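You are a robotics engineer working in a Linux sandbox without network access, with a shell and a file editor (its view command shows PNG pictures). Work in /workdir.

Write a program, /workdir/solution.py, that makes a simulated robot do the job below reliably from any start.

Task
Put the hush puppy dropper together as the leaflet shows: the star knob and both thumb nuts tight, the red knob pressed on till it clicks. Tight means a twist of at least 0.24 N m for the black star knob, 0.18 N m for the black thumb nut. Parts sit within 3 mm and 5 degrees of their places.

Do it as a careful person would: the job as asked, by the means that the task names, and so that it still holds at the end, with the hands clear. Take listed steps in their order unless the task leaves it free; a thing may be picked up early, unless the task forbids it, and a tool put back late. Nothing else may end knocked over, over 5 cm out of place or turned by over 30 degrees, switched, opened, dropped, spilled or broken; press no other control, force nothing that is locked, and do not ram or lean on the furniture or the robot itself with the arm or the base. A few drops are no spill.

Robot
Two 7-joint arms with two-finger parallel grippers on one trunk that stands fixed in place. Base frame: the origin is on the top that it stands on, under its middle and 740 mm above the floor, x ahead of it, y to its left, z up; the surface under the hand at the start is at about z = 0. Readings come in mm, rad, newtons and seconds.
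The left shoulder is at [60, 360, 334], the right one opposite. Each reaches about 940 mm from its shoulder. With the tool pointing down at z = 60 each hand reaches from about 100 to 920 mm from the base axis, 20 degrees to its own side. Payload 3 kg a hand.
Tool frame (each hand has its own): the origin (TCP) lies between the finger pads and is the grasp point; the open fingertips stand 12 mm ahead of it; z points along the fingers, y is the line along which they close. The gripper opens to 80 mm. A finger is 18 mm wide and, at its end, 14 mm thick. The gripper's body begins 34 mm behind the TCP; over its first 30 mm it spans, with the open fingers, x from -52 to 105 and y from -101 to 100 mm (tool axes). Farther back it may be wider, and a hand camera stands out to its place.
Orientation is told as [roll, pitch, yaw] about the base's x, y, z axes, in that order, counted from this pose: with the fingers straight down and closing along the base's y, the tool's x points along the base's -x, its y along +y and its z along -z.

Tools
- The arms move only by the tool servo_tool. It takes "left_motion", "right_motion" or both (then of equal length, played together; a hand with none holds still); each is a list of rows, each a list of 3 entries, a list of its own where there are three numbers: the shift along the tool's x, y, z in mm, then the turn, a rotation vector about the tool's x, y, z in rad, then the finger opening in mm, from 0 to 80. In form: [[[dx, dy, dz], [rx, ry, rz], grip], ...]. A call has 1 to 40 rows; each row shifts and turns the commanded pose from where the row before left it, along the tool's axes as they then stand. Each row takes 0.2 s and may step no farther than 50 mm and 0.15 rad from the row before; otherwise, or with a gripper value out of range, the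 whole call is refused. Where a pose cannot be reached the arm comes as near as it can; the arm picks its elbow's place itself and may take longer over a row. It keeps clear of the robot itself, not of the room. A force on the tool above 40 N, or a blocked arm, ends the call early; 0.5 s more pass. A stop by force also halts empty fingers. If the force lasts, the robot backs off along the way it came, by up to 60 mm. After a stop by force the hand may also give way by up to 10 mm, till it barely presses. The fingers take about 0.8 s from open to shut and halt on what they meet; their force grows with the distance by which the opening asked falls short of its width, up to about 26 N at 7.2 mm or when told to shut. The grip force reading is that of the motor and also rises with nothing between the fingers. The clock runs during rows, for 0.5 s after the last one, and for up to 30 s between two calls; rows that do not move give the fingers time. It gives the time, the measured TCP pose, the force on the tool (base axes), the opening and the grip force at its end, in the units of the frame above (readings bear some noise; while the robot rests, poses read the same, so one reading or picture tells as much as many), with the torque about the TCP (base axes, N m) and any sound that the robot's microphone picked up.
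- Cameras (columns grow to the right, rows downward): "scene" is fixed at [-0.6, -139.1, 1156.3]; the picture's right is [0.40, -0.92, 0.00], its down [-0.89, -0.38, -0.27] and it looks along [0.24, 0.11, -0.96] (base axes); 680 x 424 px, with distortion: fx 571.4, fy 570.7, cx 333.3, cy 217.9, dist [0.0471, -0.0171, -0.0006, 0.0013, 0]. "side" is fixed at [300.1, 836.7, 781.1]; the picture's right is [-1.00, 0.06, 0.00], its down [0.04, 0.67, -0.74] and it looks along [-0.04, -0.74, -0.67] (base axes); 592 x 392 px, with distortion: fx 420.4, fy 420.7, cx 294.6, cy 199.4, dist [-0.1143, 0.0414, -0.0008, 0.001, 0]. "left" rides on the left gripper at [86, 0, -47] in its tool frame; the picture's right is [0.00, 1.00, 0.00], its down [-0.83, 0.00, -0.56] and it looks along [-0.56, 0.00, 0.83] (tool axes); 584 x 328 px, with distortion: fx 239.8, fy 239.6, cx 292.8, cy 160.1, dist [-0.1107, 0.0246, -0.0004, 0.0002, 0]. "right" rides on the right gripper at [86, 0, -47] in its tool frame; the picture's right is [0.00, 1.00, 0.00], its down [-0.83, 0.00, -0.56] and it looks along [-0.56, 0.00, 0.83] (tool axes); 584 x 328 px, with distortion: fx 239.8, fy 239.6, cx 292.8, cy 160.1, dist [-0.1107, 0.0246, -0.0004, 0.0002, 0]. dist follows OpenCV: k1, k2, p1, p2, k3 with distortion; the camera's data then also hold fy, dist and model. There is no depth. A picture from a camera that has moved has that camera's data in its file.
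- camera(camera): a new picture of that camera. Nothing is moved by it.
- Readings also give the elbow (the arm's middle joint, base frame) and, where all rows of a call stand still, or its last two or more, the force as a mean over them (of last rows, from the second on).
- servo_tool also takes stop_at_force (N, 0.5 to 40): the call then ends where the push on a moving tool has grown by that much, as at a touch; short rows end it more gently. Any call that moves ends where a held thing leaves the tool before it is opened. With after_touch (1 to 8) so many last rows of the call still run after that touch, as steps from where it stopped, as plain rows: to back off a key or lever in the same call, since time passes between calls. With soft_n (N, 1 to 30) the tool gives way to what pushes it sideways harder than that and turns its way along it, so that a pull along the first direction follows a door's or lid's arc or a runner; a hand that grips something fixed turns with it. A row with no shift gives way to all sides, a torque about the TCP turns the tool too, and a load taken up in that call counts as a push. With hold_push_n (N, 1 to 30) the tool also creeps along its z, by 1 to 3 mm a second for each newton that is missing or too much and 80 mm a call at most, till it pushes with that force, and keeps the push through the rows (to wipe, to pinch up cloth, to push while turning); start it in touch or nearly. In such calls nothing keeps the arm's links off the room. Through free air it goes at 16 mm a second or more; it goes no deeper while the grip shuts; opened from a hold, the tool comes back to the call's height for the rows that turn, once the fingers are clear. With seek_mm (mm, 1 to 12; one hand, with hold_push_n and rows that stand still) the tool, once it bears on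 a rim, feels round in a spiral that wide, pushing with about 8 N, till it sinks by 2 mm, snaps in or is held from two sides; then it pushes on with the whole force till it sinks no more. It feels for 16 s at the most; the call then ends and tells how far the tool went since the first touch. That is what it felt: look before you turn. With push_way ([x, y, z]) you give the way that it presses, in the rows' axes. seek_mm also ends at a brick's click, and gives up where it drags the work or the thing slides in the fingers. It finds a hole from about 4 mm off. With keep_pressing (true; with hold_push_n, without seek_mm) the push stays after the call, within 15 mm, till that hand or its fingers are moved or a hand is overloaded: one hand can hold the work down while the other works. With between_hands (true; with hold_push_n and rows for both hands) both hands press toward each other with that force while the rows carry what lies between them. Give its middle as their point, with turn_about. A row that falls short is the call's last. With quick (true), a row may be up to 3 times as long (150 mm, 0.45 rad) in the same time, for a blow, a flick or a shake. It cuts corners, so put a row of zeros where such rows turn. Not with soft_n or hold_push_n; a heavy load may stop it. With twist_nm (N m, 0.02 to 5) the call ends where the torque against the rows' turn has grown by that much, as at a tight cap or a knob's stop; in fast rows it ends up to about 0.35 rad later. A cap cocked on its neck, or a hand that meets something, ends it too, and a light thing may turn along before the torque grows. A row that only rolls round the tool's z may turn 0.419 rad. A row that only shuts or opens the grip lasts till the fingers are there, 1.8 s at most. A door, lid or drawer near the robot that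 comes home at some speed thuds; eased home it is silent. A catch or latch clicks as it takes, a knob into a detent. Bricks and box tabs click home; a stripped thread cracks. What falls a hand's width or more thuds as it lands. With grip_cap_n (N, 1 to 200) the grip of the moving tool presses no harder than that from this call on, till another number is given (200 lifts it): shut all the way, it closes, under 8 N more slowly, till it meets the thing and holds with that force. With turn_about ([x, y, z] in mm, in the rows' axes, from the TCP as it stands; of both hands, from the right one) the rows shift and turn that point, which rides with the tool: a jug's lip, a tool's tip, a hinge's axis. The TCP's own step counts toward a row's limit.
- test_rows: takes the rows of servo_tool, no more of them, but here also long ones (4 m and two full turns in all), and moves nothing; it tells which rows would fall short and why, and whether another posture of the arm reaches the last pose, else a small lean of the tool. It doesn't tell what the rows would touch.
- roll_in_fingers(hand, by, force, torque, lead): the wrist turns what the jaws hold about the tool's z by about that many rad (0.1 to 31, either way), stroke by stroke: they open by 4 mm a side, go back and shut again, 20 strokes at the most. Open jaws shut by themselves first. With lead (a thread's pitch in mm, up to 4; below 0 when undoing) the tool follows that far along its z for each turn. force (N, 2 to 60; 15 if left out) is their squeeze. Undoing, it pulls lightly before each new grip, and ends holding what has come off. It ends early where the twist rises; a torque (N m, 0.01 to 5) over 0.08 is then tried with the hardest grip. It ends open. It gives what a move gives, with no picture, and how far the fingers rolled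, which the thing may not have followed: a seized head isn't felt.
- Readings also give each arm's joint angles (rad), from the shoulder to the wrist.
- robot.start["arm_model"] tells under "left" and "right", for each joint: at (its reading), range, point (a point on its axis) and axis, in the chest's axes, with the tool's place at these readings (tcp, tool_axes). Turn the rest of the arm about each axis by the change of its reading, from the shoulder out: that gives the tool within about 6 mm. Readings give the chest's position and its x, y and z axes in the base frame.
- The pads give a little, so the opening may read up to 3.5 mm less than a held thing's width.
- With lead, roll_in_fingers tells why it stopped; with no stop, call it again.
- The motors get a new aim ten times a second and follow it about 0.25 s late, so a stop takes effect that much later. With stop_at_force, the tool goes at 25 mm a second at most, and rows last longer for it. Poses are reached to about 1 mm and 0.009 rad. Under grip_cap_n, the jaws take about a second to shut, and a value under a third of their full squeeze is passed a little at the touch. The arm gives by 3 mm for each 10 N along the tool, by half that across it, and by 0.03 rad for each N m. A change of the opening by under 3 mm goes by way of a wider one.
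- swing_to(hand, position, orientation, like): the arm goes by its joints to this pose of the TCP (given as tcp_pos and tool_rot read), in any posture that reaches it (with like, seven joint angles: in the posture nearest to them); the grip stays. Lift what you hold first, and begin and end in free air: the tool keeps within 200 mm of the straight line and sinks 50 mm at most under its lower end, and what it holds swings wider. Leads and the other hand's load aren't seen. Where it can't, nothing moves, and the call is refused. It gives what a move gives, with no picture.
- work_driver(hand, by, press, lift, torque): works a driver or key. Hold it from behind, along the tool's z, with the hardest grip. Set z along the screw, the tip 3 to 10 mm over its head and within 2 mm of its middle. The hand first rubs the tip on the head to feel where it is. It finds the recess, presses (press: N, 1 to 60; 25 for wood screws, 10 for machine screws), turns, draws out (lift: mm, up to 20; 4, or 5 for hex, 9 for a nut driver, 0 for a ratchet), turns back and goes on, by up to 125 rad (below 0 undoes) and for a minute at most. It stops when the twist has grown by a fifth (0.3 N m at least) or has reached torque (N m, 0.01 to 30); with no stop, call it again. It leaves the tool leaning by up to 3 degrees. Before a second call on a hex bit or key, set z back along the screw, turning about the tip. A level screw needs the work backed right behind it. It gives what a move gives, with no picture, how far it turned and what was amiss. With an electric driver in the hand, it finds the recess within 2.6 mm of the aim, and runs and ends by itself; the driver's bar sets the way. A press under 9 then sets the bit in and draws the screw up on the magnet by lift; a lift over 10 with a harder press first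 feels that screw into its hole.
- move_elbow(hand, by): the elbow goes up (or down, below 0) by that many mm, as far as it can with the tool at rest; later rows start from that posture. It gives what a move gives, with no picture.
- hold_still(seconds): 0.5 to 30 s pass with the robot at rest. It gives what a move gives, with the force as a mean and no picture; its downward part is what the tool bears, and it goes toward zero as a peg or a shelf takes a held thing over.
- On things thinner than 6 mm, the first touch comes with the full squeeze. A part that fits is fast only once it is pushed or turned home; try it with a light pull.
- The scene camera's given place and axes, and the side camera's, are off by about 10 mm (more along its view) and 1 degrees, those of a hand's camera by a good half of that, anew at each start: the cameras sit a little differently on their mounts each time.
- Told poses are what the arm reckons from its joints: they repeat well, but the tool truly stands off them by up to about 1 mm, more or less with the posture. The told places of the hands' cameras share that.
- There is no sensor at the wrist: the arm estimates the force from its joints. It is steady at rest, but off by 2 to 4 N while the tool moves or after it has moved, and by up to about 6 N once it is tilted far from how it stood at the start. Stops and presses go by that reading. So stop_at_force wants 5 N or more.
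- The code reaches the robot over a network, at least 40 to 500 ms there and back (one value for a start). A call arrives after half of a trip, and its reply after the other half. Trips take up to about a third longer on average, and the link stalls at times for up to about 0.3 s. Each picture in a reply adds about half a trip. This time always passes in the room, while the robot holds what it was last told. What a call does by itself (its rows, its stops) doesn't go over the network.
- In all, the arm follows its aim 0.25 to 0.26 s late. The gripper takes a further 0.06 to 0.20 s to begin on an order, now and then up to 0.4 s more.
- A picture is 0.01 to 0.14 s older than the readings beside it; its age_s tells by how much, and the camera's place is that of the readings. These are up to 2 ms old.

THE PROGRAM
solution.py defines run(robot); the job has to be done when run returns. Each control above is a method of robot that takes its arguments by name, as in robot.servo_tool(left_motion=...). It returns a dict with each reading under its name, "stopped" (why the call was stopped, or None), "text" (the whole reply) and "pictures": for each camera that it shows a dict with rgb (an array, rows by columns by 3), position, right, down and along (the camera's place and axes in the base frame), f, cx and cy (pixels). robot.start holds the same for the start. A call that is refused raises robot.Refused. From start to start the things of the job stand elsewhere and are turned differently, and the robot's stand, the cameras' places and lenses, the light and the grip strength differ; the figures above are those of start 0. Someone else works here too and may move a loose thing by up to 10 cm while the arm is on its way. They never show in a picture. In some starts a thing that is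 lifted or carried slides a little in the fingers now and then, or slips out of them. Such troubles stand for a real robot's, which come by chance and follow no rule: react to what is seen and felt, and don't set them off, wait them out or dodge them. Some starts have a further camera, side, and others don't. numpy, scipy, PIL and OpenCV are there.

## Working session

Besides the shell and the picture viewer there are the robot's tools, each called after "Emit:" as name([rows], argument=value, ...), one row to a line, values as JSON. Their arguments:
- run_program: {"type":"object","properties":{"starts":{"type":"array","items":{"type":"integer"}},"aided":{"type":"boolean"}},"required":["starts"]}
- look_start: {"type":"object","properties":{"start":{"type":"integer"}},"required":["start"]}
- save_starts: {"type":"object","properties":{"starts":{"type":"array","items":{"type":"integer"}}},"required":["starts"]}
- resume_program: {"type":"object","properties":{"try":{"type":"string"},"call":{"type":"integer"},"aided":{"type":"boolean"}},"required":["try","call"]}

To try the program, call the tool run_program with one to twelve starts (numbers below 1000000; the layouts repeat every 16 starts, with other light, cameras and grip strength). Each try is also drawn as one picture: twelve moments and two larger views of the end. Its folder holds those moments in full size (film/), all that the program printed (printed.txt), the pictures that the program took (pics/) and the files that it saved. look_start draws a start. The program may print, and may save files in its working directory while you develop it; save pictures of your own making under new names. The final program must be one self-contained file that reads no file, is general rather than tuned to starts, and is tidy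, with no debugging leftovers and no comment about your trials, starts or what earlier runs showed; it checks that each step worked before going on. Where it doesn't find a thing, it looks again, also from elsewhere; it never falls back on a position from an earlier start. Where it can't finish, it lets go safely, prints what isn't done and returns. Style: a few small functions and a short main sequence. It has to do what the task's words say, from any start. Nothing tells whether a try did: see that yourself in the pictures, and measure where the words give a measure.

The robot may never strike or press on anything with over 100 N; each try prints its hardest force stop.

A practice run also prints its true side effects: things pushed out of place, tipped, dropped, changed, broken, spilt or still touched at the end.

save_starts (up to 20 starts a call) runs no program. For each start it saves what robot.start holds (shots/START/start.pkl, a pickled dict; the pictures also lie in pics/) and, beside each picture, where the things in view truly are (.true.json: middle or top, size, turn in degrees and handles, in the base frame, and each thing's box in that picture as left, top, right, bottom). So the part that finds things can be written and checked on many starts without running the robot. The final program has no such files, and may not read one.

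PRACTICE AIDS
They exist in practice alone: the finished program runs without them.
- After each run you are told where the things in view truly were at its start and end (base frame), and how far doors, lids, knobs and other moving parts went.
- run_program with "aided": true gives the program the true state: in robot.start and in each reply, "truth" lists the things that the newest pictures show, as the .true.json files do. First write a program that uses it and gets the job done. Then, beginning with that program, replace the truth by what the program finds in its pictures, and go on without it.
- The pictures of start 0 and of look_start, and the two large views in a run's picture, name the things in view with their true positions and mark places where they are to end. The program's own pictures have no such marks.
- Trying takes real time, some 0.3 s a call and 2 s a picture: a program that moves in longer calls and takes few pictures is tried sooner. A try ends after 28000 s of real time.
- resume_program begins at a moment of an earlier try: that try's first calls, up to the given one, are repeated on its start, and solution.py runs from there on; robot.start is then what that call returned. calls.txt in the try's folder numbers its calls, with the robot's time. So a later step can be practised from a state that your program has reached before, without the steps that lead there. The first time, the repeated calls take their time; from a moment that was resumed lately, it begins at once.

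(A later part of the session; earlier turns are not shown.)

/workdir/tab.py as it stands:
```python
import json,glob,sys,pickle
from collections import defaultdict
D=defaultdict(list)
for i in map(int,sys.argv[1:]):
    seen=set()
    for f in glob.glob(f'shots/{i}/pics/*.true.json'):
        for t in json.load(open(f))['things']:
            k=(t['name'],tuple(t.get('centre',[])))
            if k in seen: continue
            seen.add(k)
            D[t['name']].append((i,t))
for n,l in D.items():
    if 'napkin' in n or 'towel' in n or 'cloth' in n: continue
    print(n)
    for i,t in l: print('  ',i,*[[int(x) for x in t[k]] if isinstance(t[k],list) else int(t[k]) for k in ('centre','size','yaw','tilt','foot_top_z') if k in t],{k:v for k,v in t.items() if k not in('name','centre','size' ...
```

```bash
cd /workdir; python3 tab.py 0 16 1 17 33 50001 4 20 50004 9 25 1001 13 29 1005 15 31 1007 | grep -A19 -E "hopper$|nozzle|spring|star|stand"
```

```text
dropper stand
   0 [303, 36, 59] [130, 190, 117] -86 0 [0, 117] 
   16 [303, 36, 59] [130, 190, 117] -86 0 [0, 117] 
   1 [380, 215, 59] [130, 190, 117] -90 0 [0, 117] 
   17 [380, 215, 59] [130, 190, 117] -90 0 [0, 117] 
   33 [380, 215, 59] [130, 190, 117] -90 0 [0, 117] 
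   50001 [380, 215, 59] [130, 190, 117] -90 0 [0, 117] 
   4 [380, 200, 59] [130, 190, 117] -90 0 [0, 117] 
   20 [380, 200, 59] [130, 190, 117] -90 0 [0, 117] 
   50004 [380, 200, 59] [130, 190, 117] -90 0 [0, 117] 
   9 [386, 209, 59] [130, 190, 117] -91 0 [0, 117] 
   25 [386, 208, 59] [130, 190, 117] -91 0 [0, 117] 
   1001 [386, 208, 59] [130, 190, 117] -91 0 [0, 117] 
   13 [368, 169, 59] [130, 190, 117] -93 0 [0, 117] 
   29 [368, 169, 59] [130, 190, 117] -93 0 [0, 117] 
   1005 [368, 169, 59] [130, 190, 117] -93 0 [0, 117] 
   15 [380, -13, 59] [130, 190, 117] -83 0 [0, 117] 
   31 [380, -13, 59] [130, 190, 117] -84 0 [0, 117] 
   1007 [380, -13, 59] [130, 190, 117] -84 0 [0, 117] 
white drip cup
--
white nozzle
   0 [158, 84, 28] [46, 46, 56] -17 0 [0, 56] 
   16 [158, 84, 28] [46, 46, 56] -17 0 [0, 56] 
   1 [247, 86, 36] [46, 46, 56] 138 0 [8, 64] 
   17 [247, 86, 36] [46, 46, 56] 138 0 [8, 64] 
   33 [247, 86, 36] [46, 46, 56] 138 0 [8, 64] 
   50001 [247, 86, 36] [46, 46, 56] 138 0 [8, 64] 
   4 [211, 165, 28] [46, 46, 56] 144 0 [0, 56] 
   20 [211, 165, 28] [46, 46, 56] 144 0 [0, 56] 
   50004 [211, 165, 28] [46, 46, 56] 144 0 [0, 56] 
   9 [463, -208, 28] [46, 46, 56] 65 0 [0, 56] 
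   25 [463, -208, 28] [46, 46, 56] 65 0 [0, 56] 
   1001 [463, -208, 28] [46, 46, 56] 65 0 [0, 56] 
   13 [184, 207, 28] [46, 46, 56] -149 0 [0, 56] 
   29 [184, 207, 28] [46, 46, 56] -149 0 [0, 56] 
   1005 [184, 207, 28] [46, 46, 56] -149 0 [0, 56] 
   15 [226, -460, 27] [46, 46, 56] 135 125 [-11, 65] 
   31 [226, -460, 27] [46, 46, 56] 135 125 [-11, 65] 
   1007 [226, -460, 27] [46, 46, 56] 135 125 [-11, 65] 
red sealing ring
--
batter hopper
   0 [314, 395, 60] [164, 104, 103] -160 0 [8, 111] 
   16 [314, 395, 60] [164, 104, 103] -160 0 [8, 111] 
   1 [284, 622, 45] [164, 104, 103] -5 62 [-38, 128] 
   17 [284, 622, 45] [164, 104, 103] -5 62 [-38, 128] 
   33 [283, 622, 45] [164, 104, 103] -5 62 [-38, 128] 
   50001 [283, 622, 45] [164, 104, 103] -5 62 [-38, 128] 
   4 [375, 556, 60] [164, 104, 103] 143 0 [8, 111] 
   20 [375, 556, 60] [164, 104, 103] 143 0 [8, 111] 
   50004 [375, 556, 60] [164, 104, 103] 143 0 [8, 111] 
   9 [283, 618, 46] [164, 104, 103] 179 62 [-40, 131] 
   25 [284, 618, 46] [164, 104, 103] 179 62 [-40, 131] 
   1001 [284, 618, 46] [164, 104, 103] 179 62 [-40, 131] 
   13 [337, 503, 60] [164, 104, 103] -82 0 [8, 111] 
   29 [337, 503, 60] [164, 104, 103] -82 0 [8, 111] 
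   1005 [337, 503, 60] [164, 104, 103] -82 0 [8, 111] 
   15 [315, 324, 60] [164, 104, 103] -12 0 [8, 111] 
   31 [315, 324, 60] [164, 104, 103] -12 0 [8, 111] 
   1007 [315, 324, 60] [164, 104, 103] -12 0 [8, 111] 
valve plunger
--
valve spring
   0 [293, -77, 24] [20, 20, 32] 102 0 [8, 41] 
   16 [293, -77, 24] [20, 20, 32] 102 0 [8, 41] 
   1 [414, -236, 16] [20, 20, 32] -62 0 [0, 33] 
   17 [414, -236, 16] [20, 20, 32] -62 0 [0, 33] 
   33 [414, -236, 16] [20, 20, 32] -62 0 [0, 33] 
   50001 [414, -236, 16] [20, 20, 32] -62 0 [0, 33] 
   4 [461, -188, 9] [20, 20, 32] 3 90 [-4, 22] 
   20 [461, -188, 9] [20, 20, 32] 3 90 [-4, 22] 
   50004 [461, -188, 9] [20, 20, 32] 3 90 [-4, 22] 
   9 [190, -207, 16] [20, 20, 32] 86 0 [0, 33] 
   25 [190, -207, 16] [20, 20, 32] 86 0 [0, 33] 
   1001 [190, -207, 16] [20, 20, 32] 86 0 [0, 33] 
   13 [231, -173, 24] [20, 20, 32] 177 0 [8, 41] 
   29 [231, -173, 24] [20, 20, 32] 177 0 [8, 41] 
   1005 [231, -173, 24] [20, 20, 32] 177 0 [8, 41] 
   15 [246, -285, 24] [20, 20, 32] 89 0 [8, 41] 
   31 [246, -285, 24] [20, 20, 32] 89 0 [8, 41] 
   1007 [246, -285, 24] [20, 20, 32] 89 0 [8, 41] 
teal bridge
--
black star knob
   0 [309, -259, 22] [36, 36, 28] -107 0 [8, 36] 
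   16 [309, -259, 22] [36, 36, 28] -107 0 [8, 36] 
   1 [210, 171, 14] [36, 36, 28] 152 0 [0, 28] 
   17 [210, 171, 14] [36, 36, 28] 152 0 [0, 28] 
   33 [209, 172, 14] [36, 36, 28] 152 0 [0, 28] 
   50001 [209, 172, 14] [36, 36, 28] 152 0 [0, 28] 
   4 [329, -210, 14] [36, 36, 28] -47 0 [0, 28] 
   20 [329, -210, 14] [36, 36, 28] -47 0 [0, 28] 
   50004 [329, -210, 14] [36, 36, 28] -47 0 [0, 28] 
   9 [243, 245, 14] [36, 36, 28] -128 0 [0, 28] 
   25 [243, 245, 14] [36, 36, 28] -128 0 [0, 28] 
   1001 [243, 245, 14] [36, 36, 28] -128 0 [0, 28] 
   13 [279, 65, 16] [36, 36, 28] -54 75 [-9, 41] 
   29 [279, 65, 16] [36, 36, 28] -54 75 [-9, 41] 
   1005 [279, 65, 16] [36, 36, 28] -54 75 [-9, 41] 
   15 [168, 37, 14] [36, 36, 28] 153 0 [0, 28] 
   31 [168, 37, 14] [36, 36, 28] 153 0 [0, 28] 
   1007 [168, 37, 14] [36, 36, 28] 153 0 [0, 28] 
black thumb nut
```

```bash
cd /workdir; mkdir -p dev; cat > dev/base0.py <<'E'
import numpy as np, cv2, pickle, time
from scipy.spatial.transform import Rotation as Rot
DOWN = np.diag([-1., 1., -1.])
def rot(v): return Rot.from_rotvec(v).as_matrix()
def ori(yaw=0., pitch=0., roll=0.): return Rot.from_euler('xyz',[roll,pitch,yaw]).as_matrix()@DOWN
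def rpy(R): return Rot.from_matrix(R@DOWN).as_euler('xyz')
class Bot:
    def __init__(s, robot):
        s.r=robot; s.st=robot.start; s.grip={h:80. for h in('left','right')}; s.log=[]
    def call(s,name,**k):
        r=getattr(s.r,name)(**k)
        if 'left_tcp_pos' in r: s.st=r
        if r.get('stopped'): print('STOP',name,r['stopped'])
        return r
    def pose(s,h):
        a=s.st[h+'_tool_rot']
        return np.array(s.st[h+'_tcp_pos'],float), ori(a[2],a[1],a[0])
    def rows(s,h,p,R,step=45,turn=.14):
        p0,R0=s.pose(h)
        R=R0 if R is None else R
        w=Rot.from_matrix(R0.T@R).as_rotvec(); d=np.array(p,float)-p0
        n=int(max(1,np.ceil(np.linalg.norm(d)/step),np.ceil(np.linalg.norm(w)/turn)))
        return [[((R0@rot(w*i/n)).T@d/n).tolist(),(w/n).tolist(),s.grip[h]] for i in range(n)]
    def go(s,h,p,R=None,step=45,turn=.14,**k):
        rows=s.rows(h,p,R,step,turn)
        for i in range(0,len(rows),40):
            r=s.call('servo_tool',**{h+'_motion':rows[i:i+40]},**k)
            if r['stopped']: break
        return r
    def setgrip(s,h,w,**k):
        s.grip[h]=w
        return s.call('servo_tool',**{h+'_motion':[[[0,0,0],[0,0,0],w]]},**k)
    def shot(s,h,tag=''):
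        r=s.call('camera',camera=h)
        s.log.append(dict(tag=tag,cam=h,pic=r['pictures'][h],st={k:v for k,v in s.st.items() if k!='pictures'},truth=r.get('truth')))
        return r
    def save(s,n='log.pkl'): pickle.dump(s.log,open(n,'wb'))
    def view(s,h,target,dist,R):
        c=np.array(target,float)-R@np.array([-.56,0,.83])*dist
        return s.go(h,c-R@np.array([86,0,-47.]),R)
    def show(s,h,tag=''):
        st=s.st
        print(tag,st['time_s'],st[h+'_tcp_pos'],st[h+'_tool_rot'],'F',st[h+'_ft_force'],'T',st[h+'_wrist_torque'],'w',st[h+'_gripper_width'],st[h+'_grasp_force'],'q',st[h+'_joint angles'])
E
cat > dev/e1.py <<'E'
def run(robot):
    b=Bot(robot)
    print([a for a in dir(robot) if not a.startswith('_')])
    t=time.time()
    r=b.go('left',[400,400,400],ori()); print(r['text']); print(r.keys(), r['pictures'].keys(), time.time()-t)
    r=b.go('right',[450,-350,380],ori(0,-.35)); b.show('right')
    for v in (.72,.45,.17):
        for y in (-350,-206,-62):
            t=time.time()
            b.view('right',[470+193*v,y,265*v+8],140 if v>.2 else 150,ori(0,-.35 if v>.2 else -.2)); b.show('right')
            t1=time.time()
            r=b.shot('right'); print(t1-t,time.time()-t1)
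    print(r['text'],r.keys()); print(r.get('truth'))
    b.save()
E
cat dev/base0.py dev/e1.py > solution.py
```

```text
(no output)
```

Emit:
run_program(starts=[0], aided=true)

```text
start 0: the program ran to its end; ended at 22 s after 20 calls; force stops 0; side effects: none; picture: runs/003_start0/film.png
truly, at the start (base frame, mm): dropper stand middle [303.0, 36.0, 59.0], turned -86.0 degrees; white drip cup middle [392.0, -374.0, 13.0], turned 107.0 degrees; hopper arm middle [162.0, 221.0, 30.0], turned 103.0 degrees; white nozzle middle [158.0, 84.0, 28.0], turned -17.0 degrees; red sealing ring middle [310.0, -180.0, 19.0], turned -90.0 degrees; batter hopper middle [314.0, 395.0, 60.0], turned -160.0 degrees; valve plunger middle [395.0, -100.0, 72.0], turned -90.0 degrees; valve spring middle [293.0, -77.0, 24.0], turned 102.0 degrees; teal bridge middle [260.0, -185.0, 21.0], turned -90.0 degrees; black star knob middle [309.0, -259.0, 22.0], turned -107.0 degrees; black thumb nut middle [88.0, 94.0, 7.0], turned -156.0 degrees; black thumb nut middle [369.0, -197.0, 15.0], turned 98.0 degrees; red lift knob middle [84.0, -188.0, 19.0], turned -142.0 degrees; dropper leaflet middle [567.0, -206.0, 133.0], turned -89.0 degrees; blue napkin middle [430.0, -543.0, 25.0], its own corners [[424.0, -581.0, 5.0], [496.0, -598.0, 11.0], [482.0, -582.0, 34.0], [400.0, -482.0, 5.0]], 23% lying open; white linen tray middle [350.0, -562.0, 13.0], turned 0.0 degrees
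truly, at the end (base frame, mm): dropper stand middle [303.0, 36.0, 59.0], turned -86.0 degrees; white drip cup middle [392.0, -374.0, 13.0], turned 107.0 degrees; hopper arm middle [162.0, 221.0, 30.0], turned 103.0 degrees; white nozzle middle [158.0, 84.0, 28.0], turned -17.0 degrees; red sealing ring middle [310.0, -180.0, 19.0], turned -90.0 degrees; batter hopper middle [314.0, 395.0, 60.0], turned -160.0 degrees; valve plunger middle [395.0, -100.0, 72.0], turned -90.0 degrees; valve spring middle [293.0, -77.0, 24.0], turned 102.0 degrees; teal bridge middle [260.0, -185.0, 21.0], turned -90.0 degrees; black star knob middle [309.0, -259.0, 22.0], turned -107.0 degrees; black thumb nut middle [88.0, 94.0, 7.0], turned -156.0 degrees; black thumb nut middle [369.0, -197.0, 15.0], turned 98.0 degrees; red lift knob middle [84.0, -188.0, 19.0], turned -142.0 degrees; dropper leaflet middle [567.0, -206.0, 133.0], turned -89.0 degrees; yellow peg board middle [300.0, -185.0, 14.0], turned -90.0 degrees; yellow parts board middle [270.0, 298.0, 4.0], turned -90.0 degrees
[-0.007, -0.199, 0.002] F [-1.4, 1.1, -0.4] T [-0.17, -0.02, 0.05] w 80.0 0.1 q [0.344, 0.246, 0.241, 2.407, -0.489, 0.372, 1.018]
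2.0568161010742188 1.4326298236846924
taken dict_keys(['stopped', 'text', 'taken', 'truth', 'pictures'])
[{'name': 'dropper stand', 'centre': [303.0, 36.0, 59.0], 'size': [130.0, 190.0, 117.0], 'yaw': -86.0, 'tilt': 0, 'foot_top_z': [0.0, 117.0]}, {'name': 'white drip cup', 'centre': [392.0, -374.0, 13.0], 'size': [57.0, 57.0, 26.0], 'yaw': 107.0, 'tilt': 0, 'foot_top_z': [0.0, 26.0]}, {'name': 'hopper arm', 'centre': [162.0, 221.0, 30.0], 'size': [100.0, 150.0, 44.0], 'yaw': 103.0, 'tilt': 0, 'foot_top_z': [8.0, 52.0]}, {'name': 'white nozzle', 'centre': [158.0, 84.0, 28.0], 'size': [46.0, 46.0, 56.0], 'yaw': -17.0, 'tilt': 0, 'foot_top_z': [0.0, 56.0]}, {'name': 'red sealing ring', 'centre': [310.0, -180.0, 19.0], 'size': [47.0, 47.0, 5.0], 'yaw': -90.0, 'tilt': 0, 'foot_top_z': [16.0, 21.0]}, {'name': 'batter hopper', 'centre': [314.0, 395.0, 60.0], 'size': [164.0, 104.0, 103.0], 'yaw': -160.0, 'tilt': 0, 'foot_top_z': [8.0, 111.0]}, {'name': 'valve plunger', 'centre': [395.0, -100.0, 72.0], 'size': [28.0, 28.0, 128.0], 'yaw': -90.0, 'tilt': 0, 'foot_top_z': [8.0, 136.0]}, {'name': 'valve spring', 'centre': [293.0, -77.0, 24.0], 'size': [20.0, 20.0, 32.0], 'yaw': 102.0, 'tilt': 0, 'foot_top_z': [8.0, 41.0]}, {'name': 'teal bridge', 'centre': [260.0, -185.0, 21.0], 'size': [164.0, 24.0, 10.0], 'yaw': -90.0, 'tilt': 0, 'foot_top_z': [16.0, 26.0]}, {'name': 'black star knob', 'centre': [309.0, -259.0, 22.0], 'size': [36.0, 36.0, 28.0], 'yaw': -107.0, 'tilt': 0, 'foot_top_z': [8.0, 36.0]}, {'name': 'black thumb nut', 'centre': [88.0, 94.0, 7.0], 'size': [28.0, 28.0, 14.0], 'yaw': -156.0, 'tilt': 0, 'foot_top_z': [0.0, 14.0]}, {'name': 'black thumb nut', 'centre': [369.0, -197.0, 15.0], 'size': [28.0, 28.0, 14.0], 'yaw': 98.0, 'tilt': 0, 'foot_top_z': [8.0, 22.0]}, {'name':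 'red lift knob', 'centre': [84.0, -188.0, 19.0], 'size': [33.0, 33.0, 37.0], 'yaw': -142.0, 'tilt': 0, 'foot_top_z': [0.0, 37.0]}, {'name': 'dropper leaflet', 'centre': [567.0, -206.0, 133.0], 'size': [420.0, 193.0, 265.0], 'yaw': -89.0, 'tilt': 0, 'foot_top_z': [0.0, 265.0]}, {'name': 'yellow peg board', 'centre': [300.0, -185.0, 14.0], 'size': [250.0, 260.0, 28.0], 'yaw': -90.0, 'tilt': 0, 'foot_top_z': [0.0, 28.0]}, {'name': 'yellow parts board', 'centre': [270.0, 298.0, 4.0], 'size': [250.0, 260.0, 8.0], 'yaw': -90.0, 'tilt': 0, 'foot_top_z': [0.0, 8.0]}]
```

```bash
cd /workdir; ls -R runs/003_start0 | head -70 | tr '\n' ' '; head -c 4000 runs/003_start0/printed.txt; cat runs/003_start0/calls.txt | cut -c1-200 | head -5; python3 -c "
import pickle,cv2,numpy as np
L=pickle.load(open('runs/003_start0/log.pkl','rb'))
for g in range(3):
    ims=[cv2.resize(l['pic']['rgb'][::-1,::-1,::-1][50:300,110:480],None,fx=3,fy=3,interpolation=cv2.INTER_CUBIC) for l in L[g*3:g*3+3]][::-1]
    cv2.imwrite(f'v/lf{g}.png',np.vstack(ims))
"
```

```text
runs/003_start0: calls.txt film film.png log.pkl pics printed.txt solution.py  runs/003_start0/film: 00_0s.png 01_0s.png 02_7s.png 03_7s.png 04_7s.png 05_12s.png 06_12s.png 07_19s.png 08_19s.png 09_19s.png 10_22s.png 11_22s.png  runs/003_start0/pics: 000_left.json 000_left.png 000_right.json 000_right.png 000_scene.json 000_scene.png 000_side.json 000_side.png 005_right.json 005_right.png 007_right.json 007_right.png 009_right.json 009_right.png 012_right.json 012_right.png 014_right.json 014_right.png 016_right.json 016_right.png 019_right.json 019_right.png 021_right.json 021_right.png 023_right.json 023_right.png ['Refused', 'start']
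time_s: 2.4
left_tcp_pos: [398.9, 399.8, 399.5]
left_tool_rot: [-0.002, 0.0, 0.0]
left_ft_force: [-1.5, -0.2, 0.1]
left_wrist_torque: [-0.14, -0.01, 0.1]
left_gripper_width: 80.0
left_grasp_force: 0.0
left_joint angles: [0.243, -0.728, -0.29, 2.531, -0.195, 1.321, 0.073]
left_elbow: [-81.2, 419.0, 621.9]
right_tcp_pos: [559.6, -391.1, 361.6]
right_tool_rot: [0.0, 0.0, 0.0]
right_ft_force: [-0.8, 0.7, -0.9]
right_wrist_torque: [-0.02, -0.11, 0.0]
right_gripper_width: 80.0
right_grasp_force: 0.0
right_joint angles: [-0.051, -0.164, -0.01, 2.178, -0.002, 1.127, -0.061]
right_elbow: [90.1, -362.0, 659.0]
left joints allow a turn about the tool's z of: [4.538, -3.316]
chest position: [-0.2, -0.1, 334.0]
chest axes: [[1.0, 0.0002, 0.0], [-0.0002, 1.0, 0.0], [0.0, 0.0, 1.0]]
dict_keys(['stopped', 'text', 'time_s', 'left_tcp_pos', 'left_tool_rot', 'left_ft_force', 'left_wrist_torque', 'left_gripper_width', 'left_grasp_force', 'left_joint angles', 'left_elbow', 'right_tcp_pos', 'right_tool_rot', 'right_ft_force', 'right_wrist_torque', 'right_gripper_width', 'right_grasp_force', 'right_joint angles', 'right_elbow', "left joints allow a turn about the tool's z of", 'chest position', 'chest axes', 'truth', 'pictures']) dict_keys([]) 1.9546358585357666
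 4.3 [450.6, -350.2, 381.0] [-0.006, -0.347, 0.0] F [-0.4, 0.4, -0.7] T [0.02, 0.02, 0.11] w 80.0 0.1 q [-0.016, -0.723, 0.044, 2.71, 0.023, 0.806, 0.009]
 6.7 [592.0, -348.9, 266.3] [0.011, -0.354, -0.004] F [-1.4, 0.8, 0.2] T [-0.02, 0.0, -0.01] w 80.0 0.0 q [-0.03, -0.082, 0.051, 2.477, 0.016, 0.393, 0.01]
1.9101698398590088 1.4243042469024658
 8.4 [591.6, -205.9, 266.6] [-0.004, -0.35, 0.0] F [-1.1, 2.0, -0.5] T [-0.19, 0.05, -0.06] w 80.0 0.0 q [0.065, -0.019, 0.223, 2.388, -0.225, 0.449, 0.475]
2.1892571449279785 0.862407922744751
 10.1 [592.1, -62.1, 265.7] [-0.004, -0.349, 0.0] F [-0.1, 0.8, 0.3] T [-0.08, 0.18, -0.12] w 80.0 0.1 q [0.216, 0.152, 0.318, 2.155, -0.417, 0.578, 0.845]
1.4845211505889893 0.9181075096130371
 12.3 [541.6, -351.2, 193.6] [0.007, -0.353, 0.005] F [-0.2, 2.7, 0.4] T [-0.29, 0.08, 0.0] w 80.0 0.0 q [-0.014, -0.042, 0.035, 2.677, 0.016, 0.154, 0.0]
2.14927339553833 1.282195806503296
 14.0 [540.7, -205.0, 195.2] [-0.009, -0.351, -0.003] F [-0.7, -0.2, -0.4] T [-0.03, 0.1, -0.02] w 80.0 0.0 q [0.061, 0.014, 0.22, 2.567, -0.454, 0.248, 0.709]
1.4912903308868408 0.8485429286956787
 16.4 [540.6, -63.0, 194.6] [0.003, -0.347, 0.003] F [-1.1, 1.0, 0.8] T [0.05, 0.09, -0.09] w 80.0 0.1 q [0.241, 0.175, 0.305, 2.334, -0.599, 0.401, 1.054]
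1.8768396377563477 0.8481037616729736
 18.8 [488.6, -350.4, 129.4] [0.004, -0.202, -0.002] F [-1.1, 1.1, -0.2] T [-0.08, 0.05, 0.04] w 80.0 0.0 q [-0.131, 0.031, 0.147, 2.761, -0.035, 0.147, 0.051]
2.1153204441070557 1.403716802597046
 20.5 [489.0, -205.2, 128.7] [0.002, -0.2, -0.002] F [-0.7, 0.6, -0.2] T [-0.04, 0.11, -0.04] w 80.0 0.0 q [0.106, 0.096, 0.199, 2.655, -0.377, 0.215, 0.665]
1.971306324005127 1.050187349319458
 22.2 [489.6, -62.1, 128.7] [-0.007, -0.199, 0.002] F [-1.4, 1.1, -0.4] T [-0.17, -0.02, 0.05] w 80.0 0.1 q [0.344, 0.246, 0.241, 2.407, -0.489, 0.372, 1.018]
2.0568161010742188 1.4326298236846924
taken dict_keys(['stopped', 'text', 'taken', 'truth', 'pictures'])
[{'name': 'dropper stand', 'centre': [303.0, 36.0, 59.0], 'size': [130.0, 190.0, 117.0], 'yaw': -86.0, 'tilt': 0, 'foot_top_z': [0.0, 117.0]}, {'name': 'white drip cup', 'centre': [392.0, -374.0, 13.0], 'size': [57.0, 57.0, 26.0], 'yaw': 107.0, 'tilt': 0, 'foot_top_z': [0.0, 26.0]}, {'name': 'hopper arm', 'centre': [162.0, 221.0, 30.0], 'size': [100.0, 150.0, 44.0], 'yaw': 103.0, 'tilt': 0, 'foot_top_z': [8.0, 52.0]}, {'name': 'white nozzle', 'centre': [158.0, 84.0, 28.0], 'size': [46.0, 46.0, 56.0], 'yaw': -17.0, 'tilt': 0, 'foot_top_z': [0.0, 56.0]}, {'name': 'red sealing ring', 'centre': [310.0, -180.0, 19.0], 'size': [47.0, 47.0, 5.0], 'yaw': -90.0, 'tilt': 0, 'foot_top_z': [16.0, 21.0]}, {'name': 'batter hopper', 'centre': [314.0,1 2.4 s servo_tool
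2 4.3 s servo_tool
3 6.7 s servo_tool
4 6.8 s camera
5 8.4 s servo_tool
```

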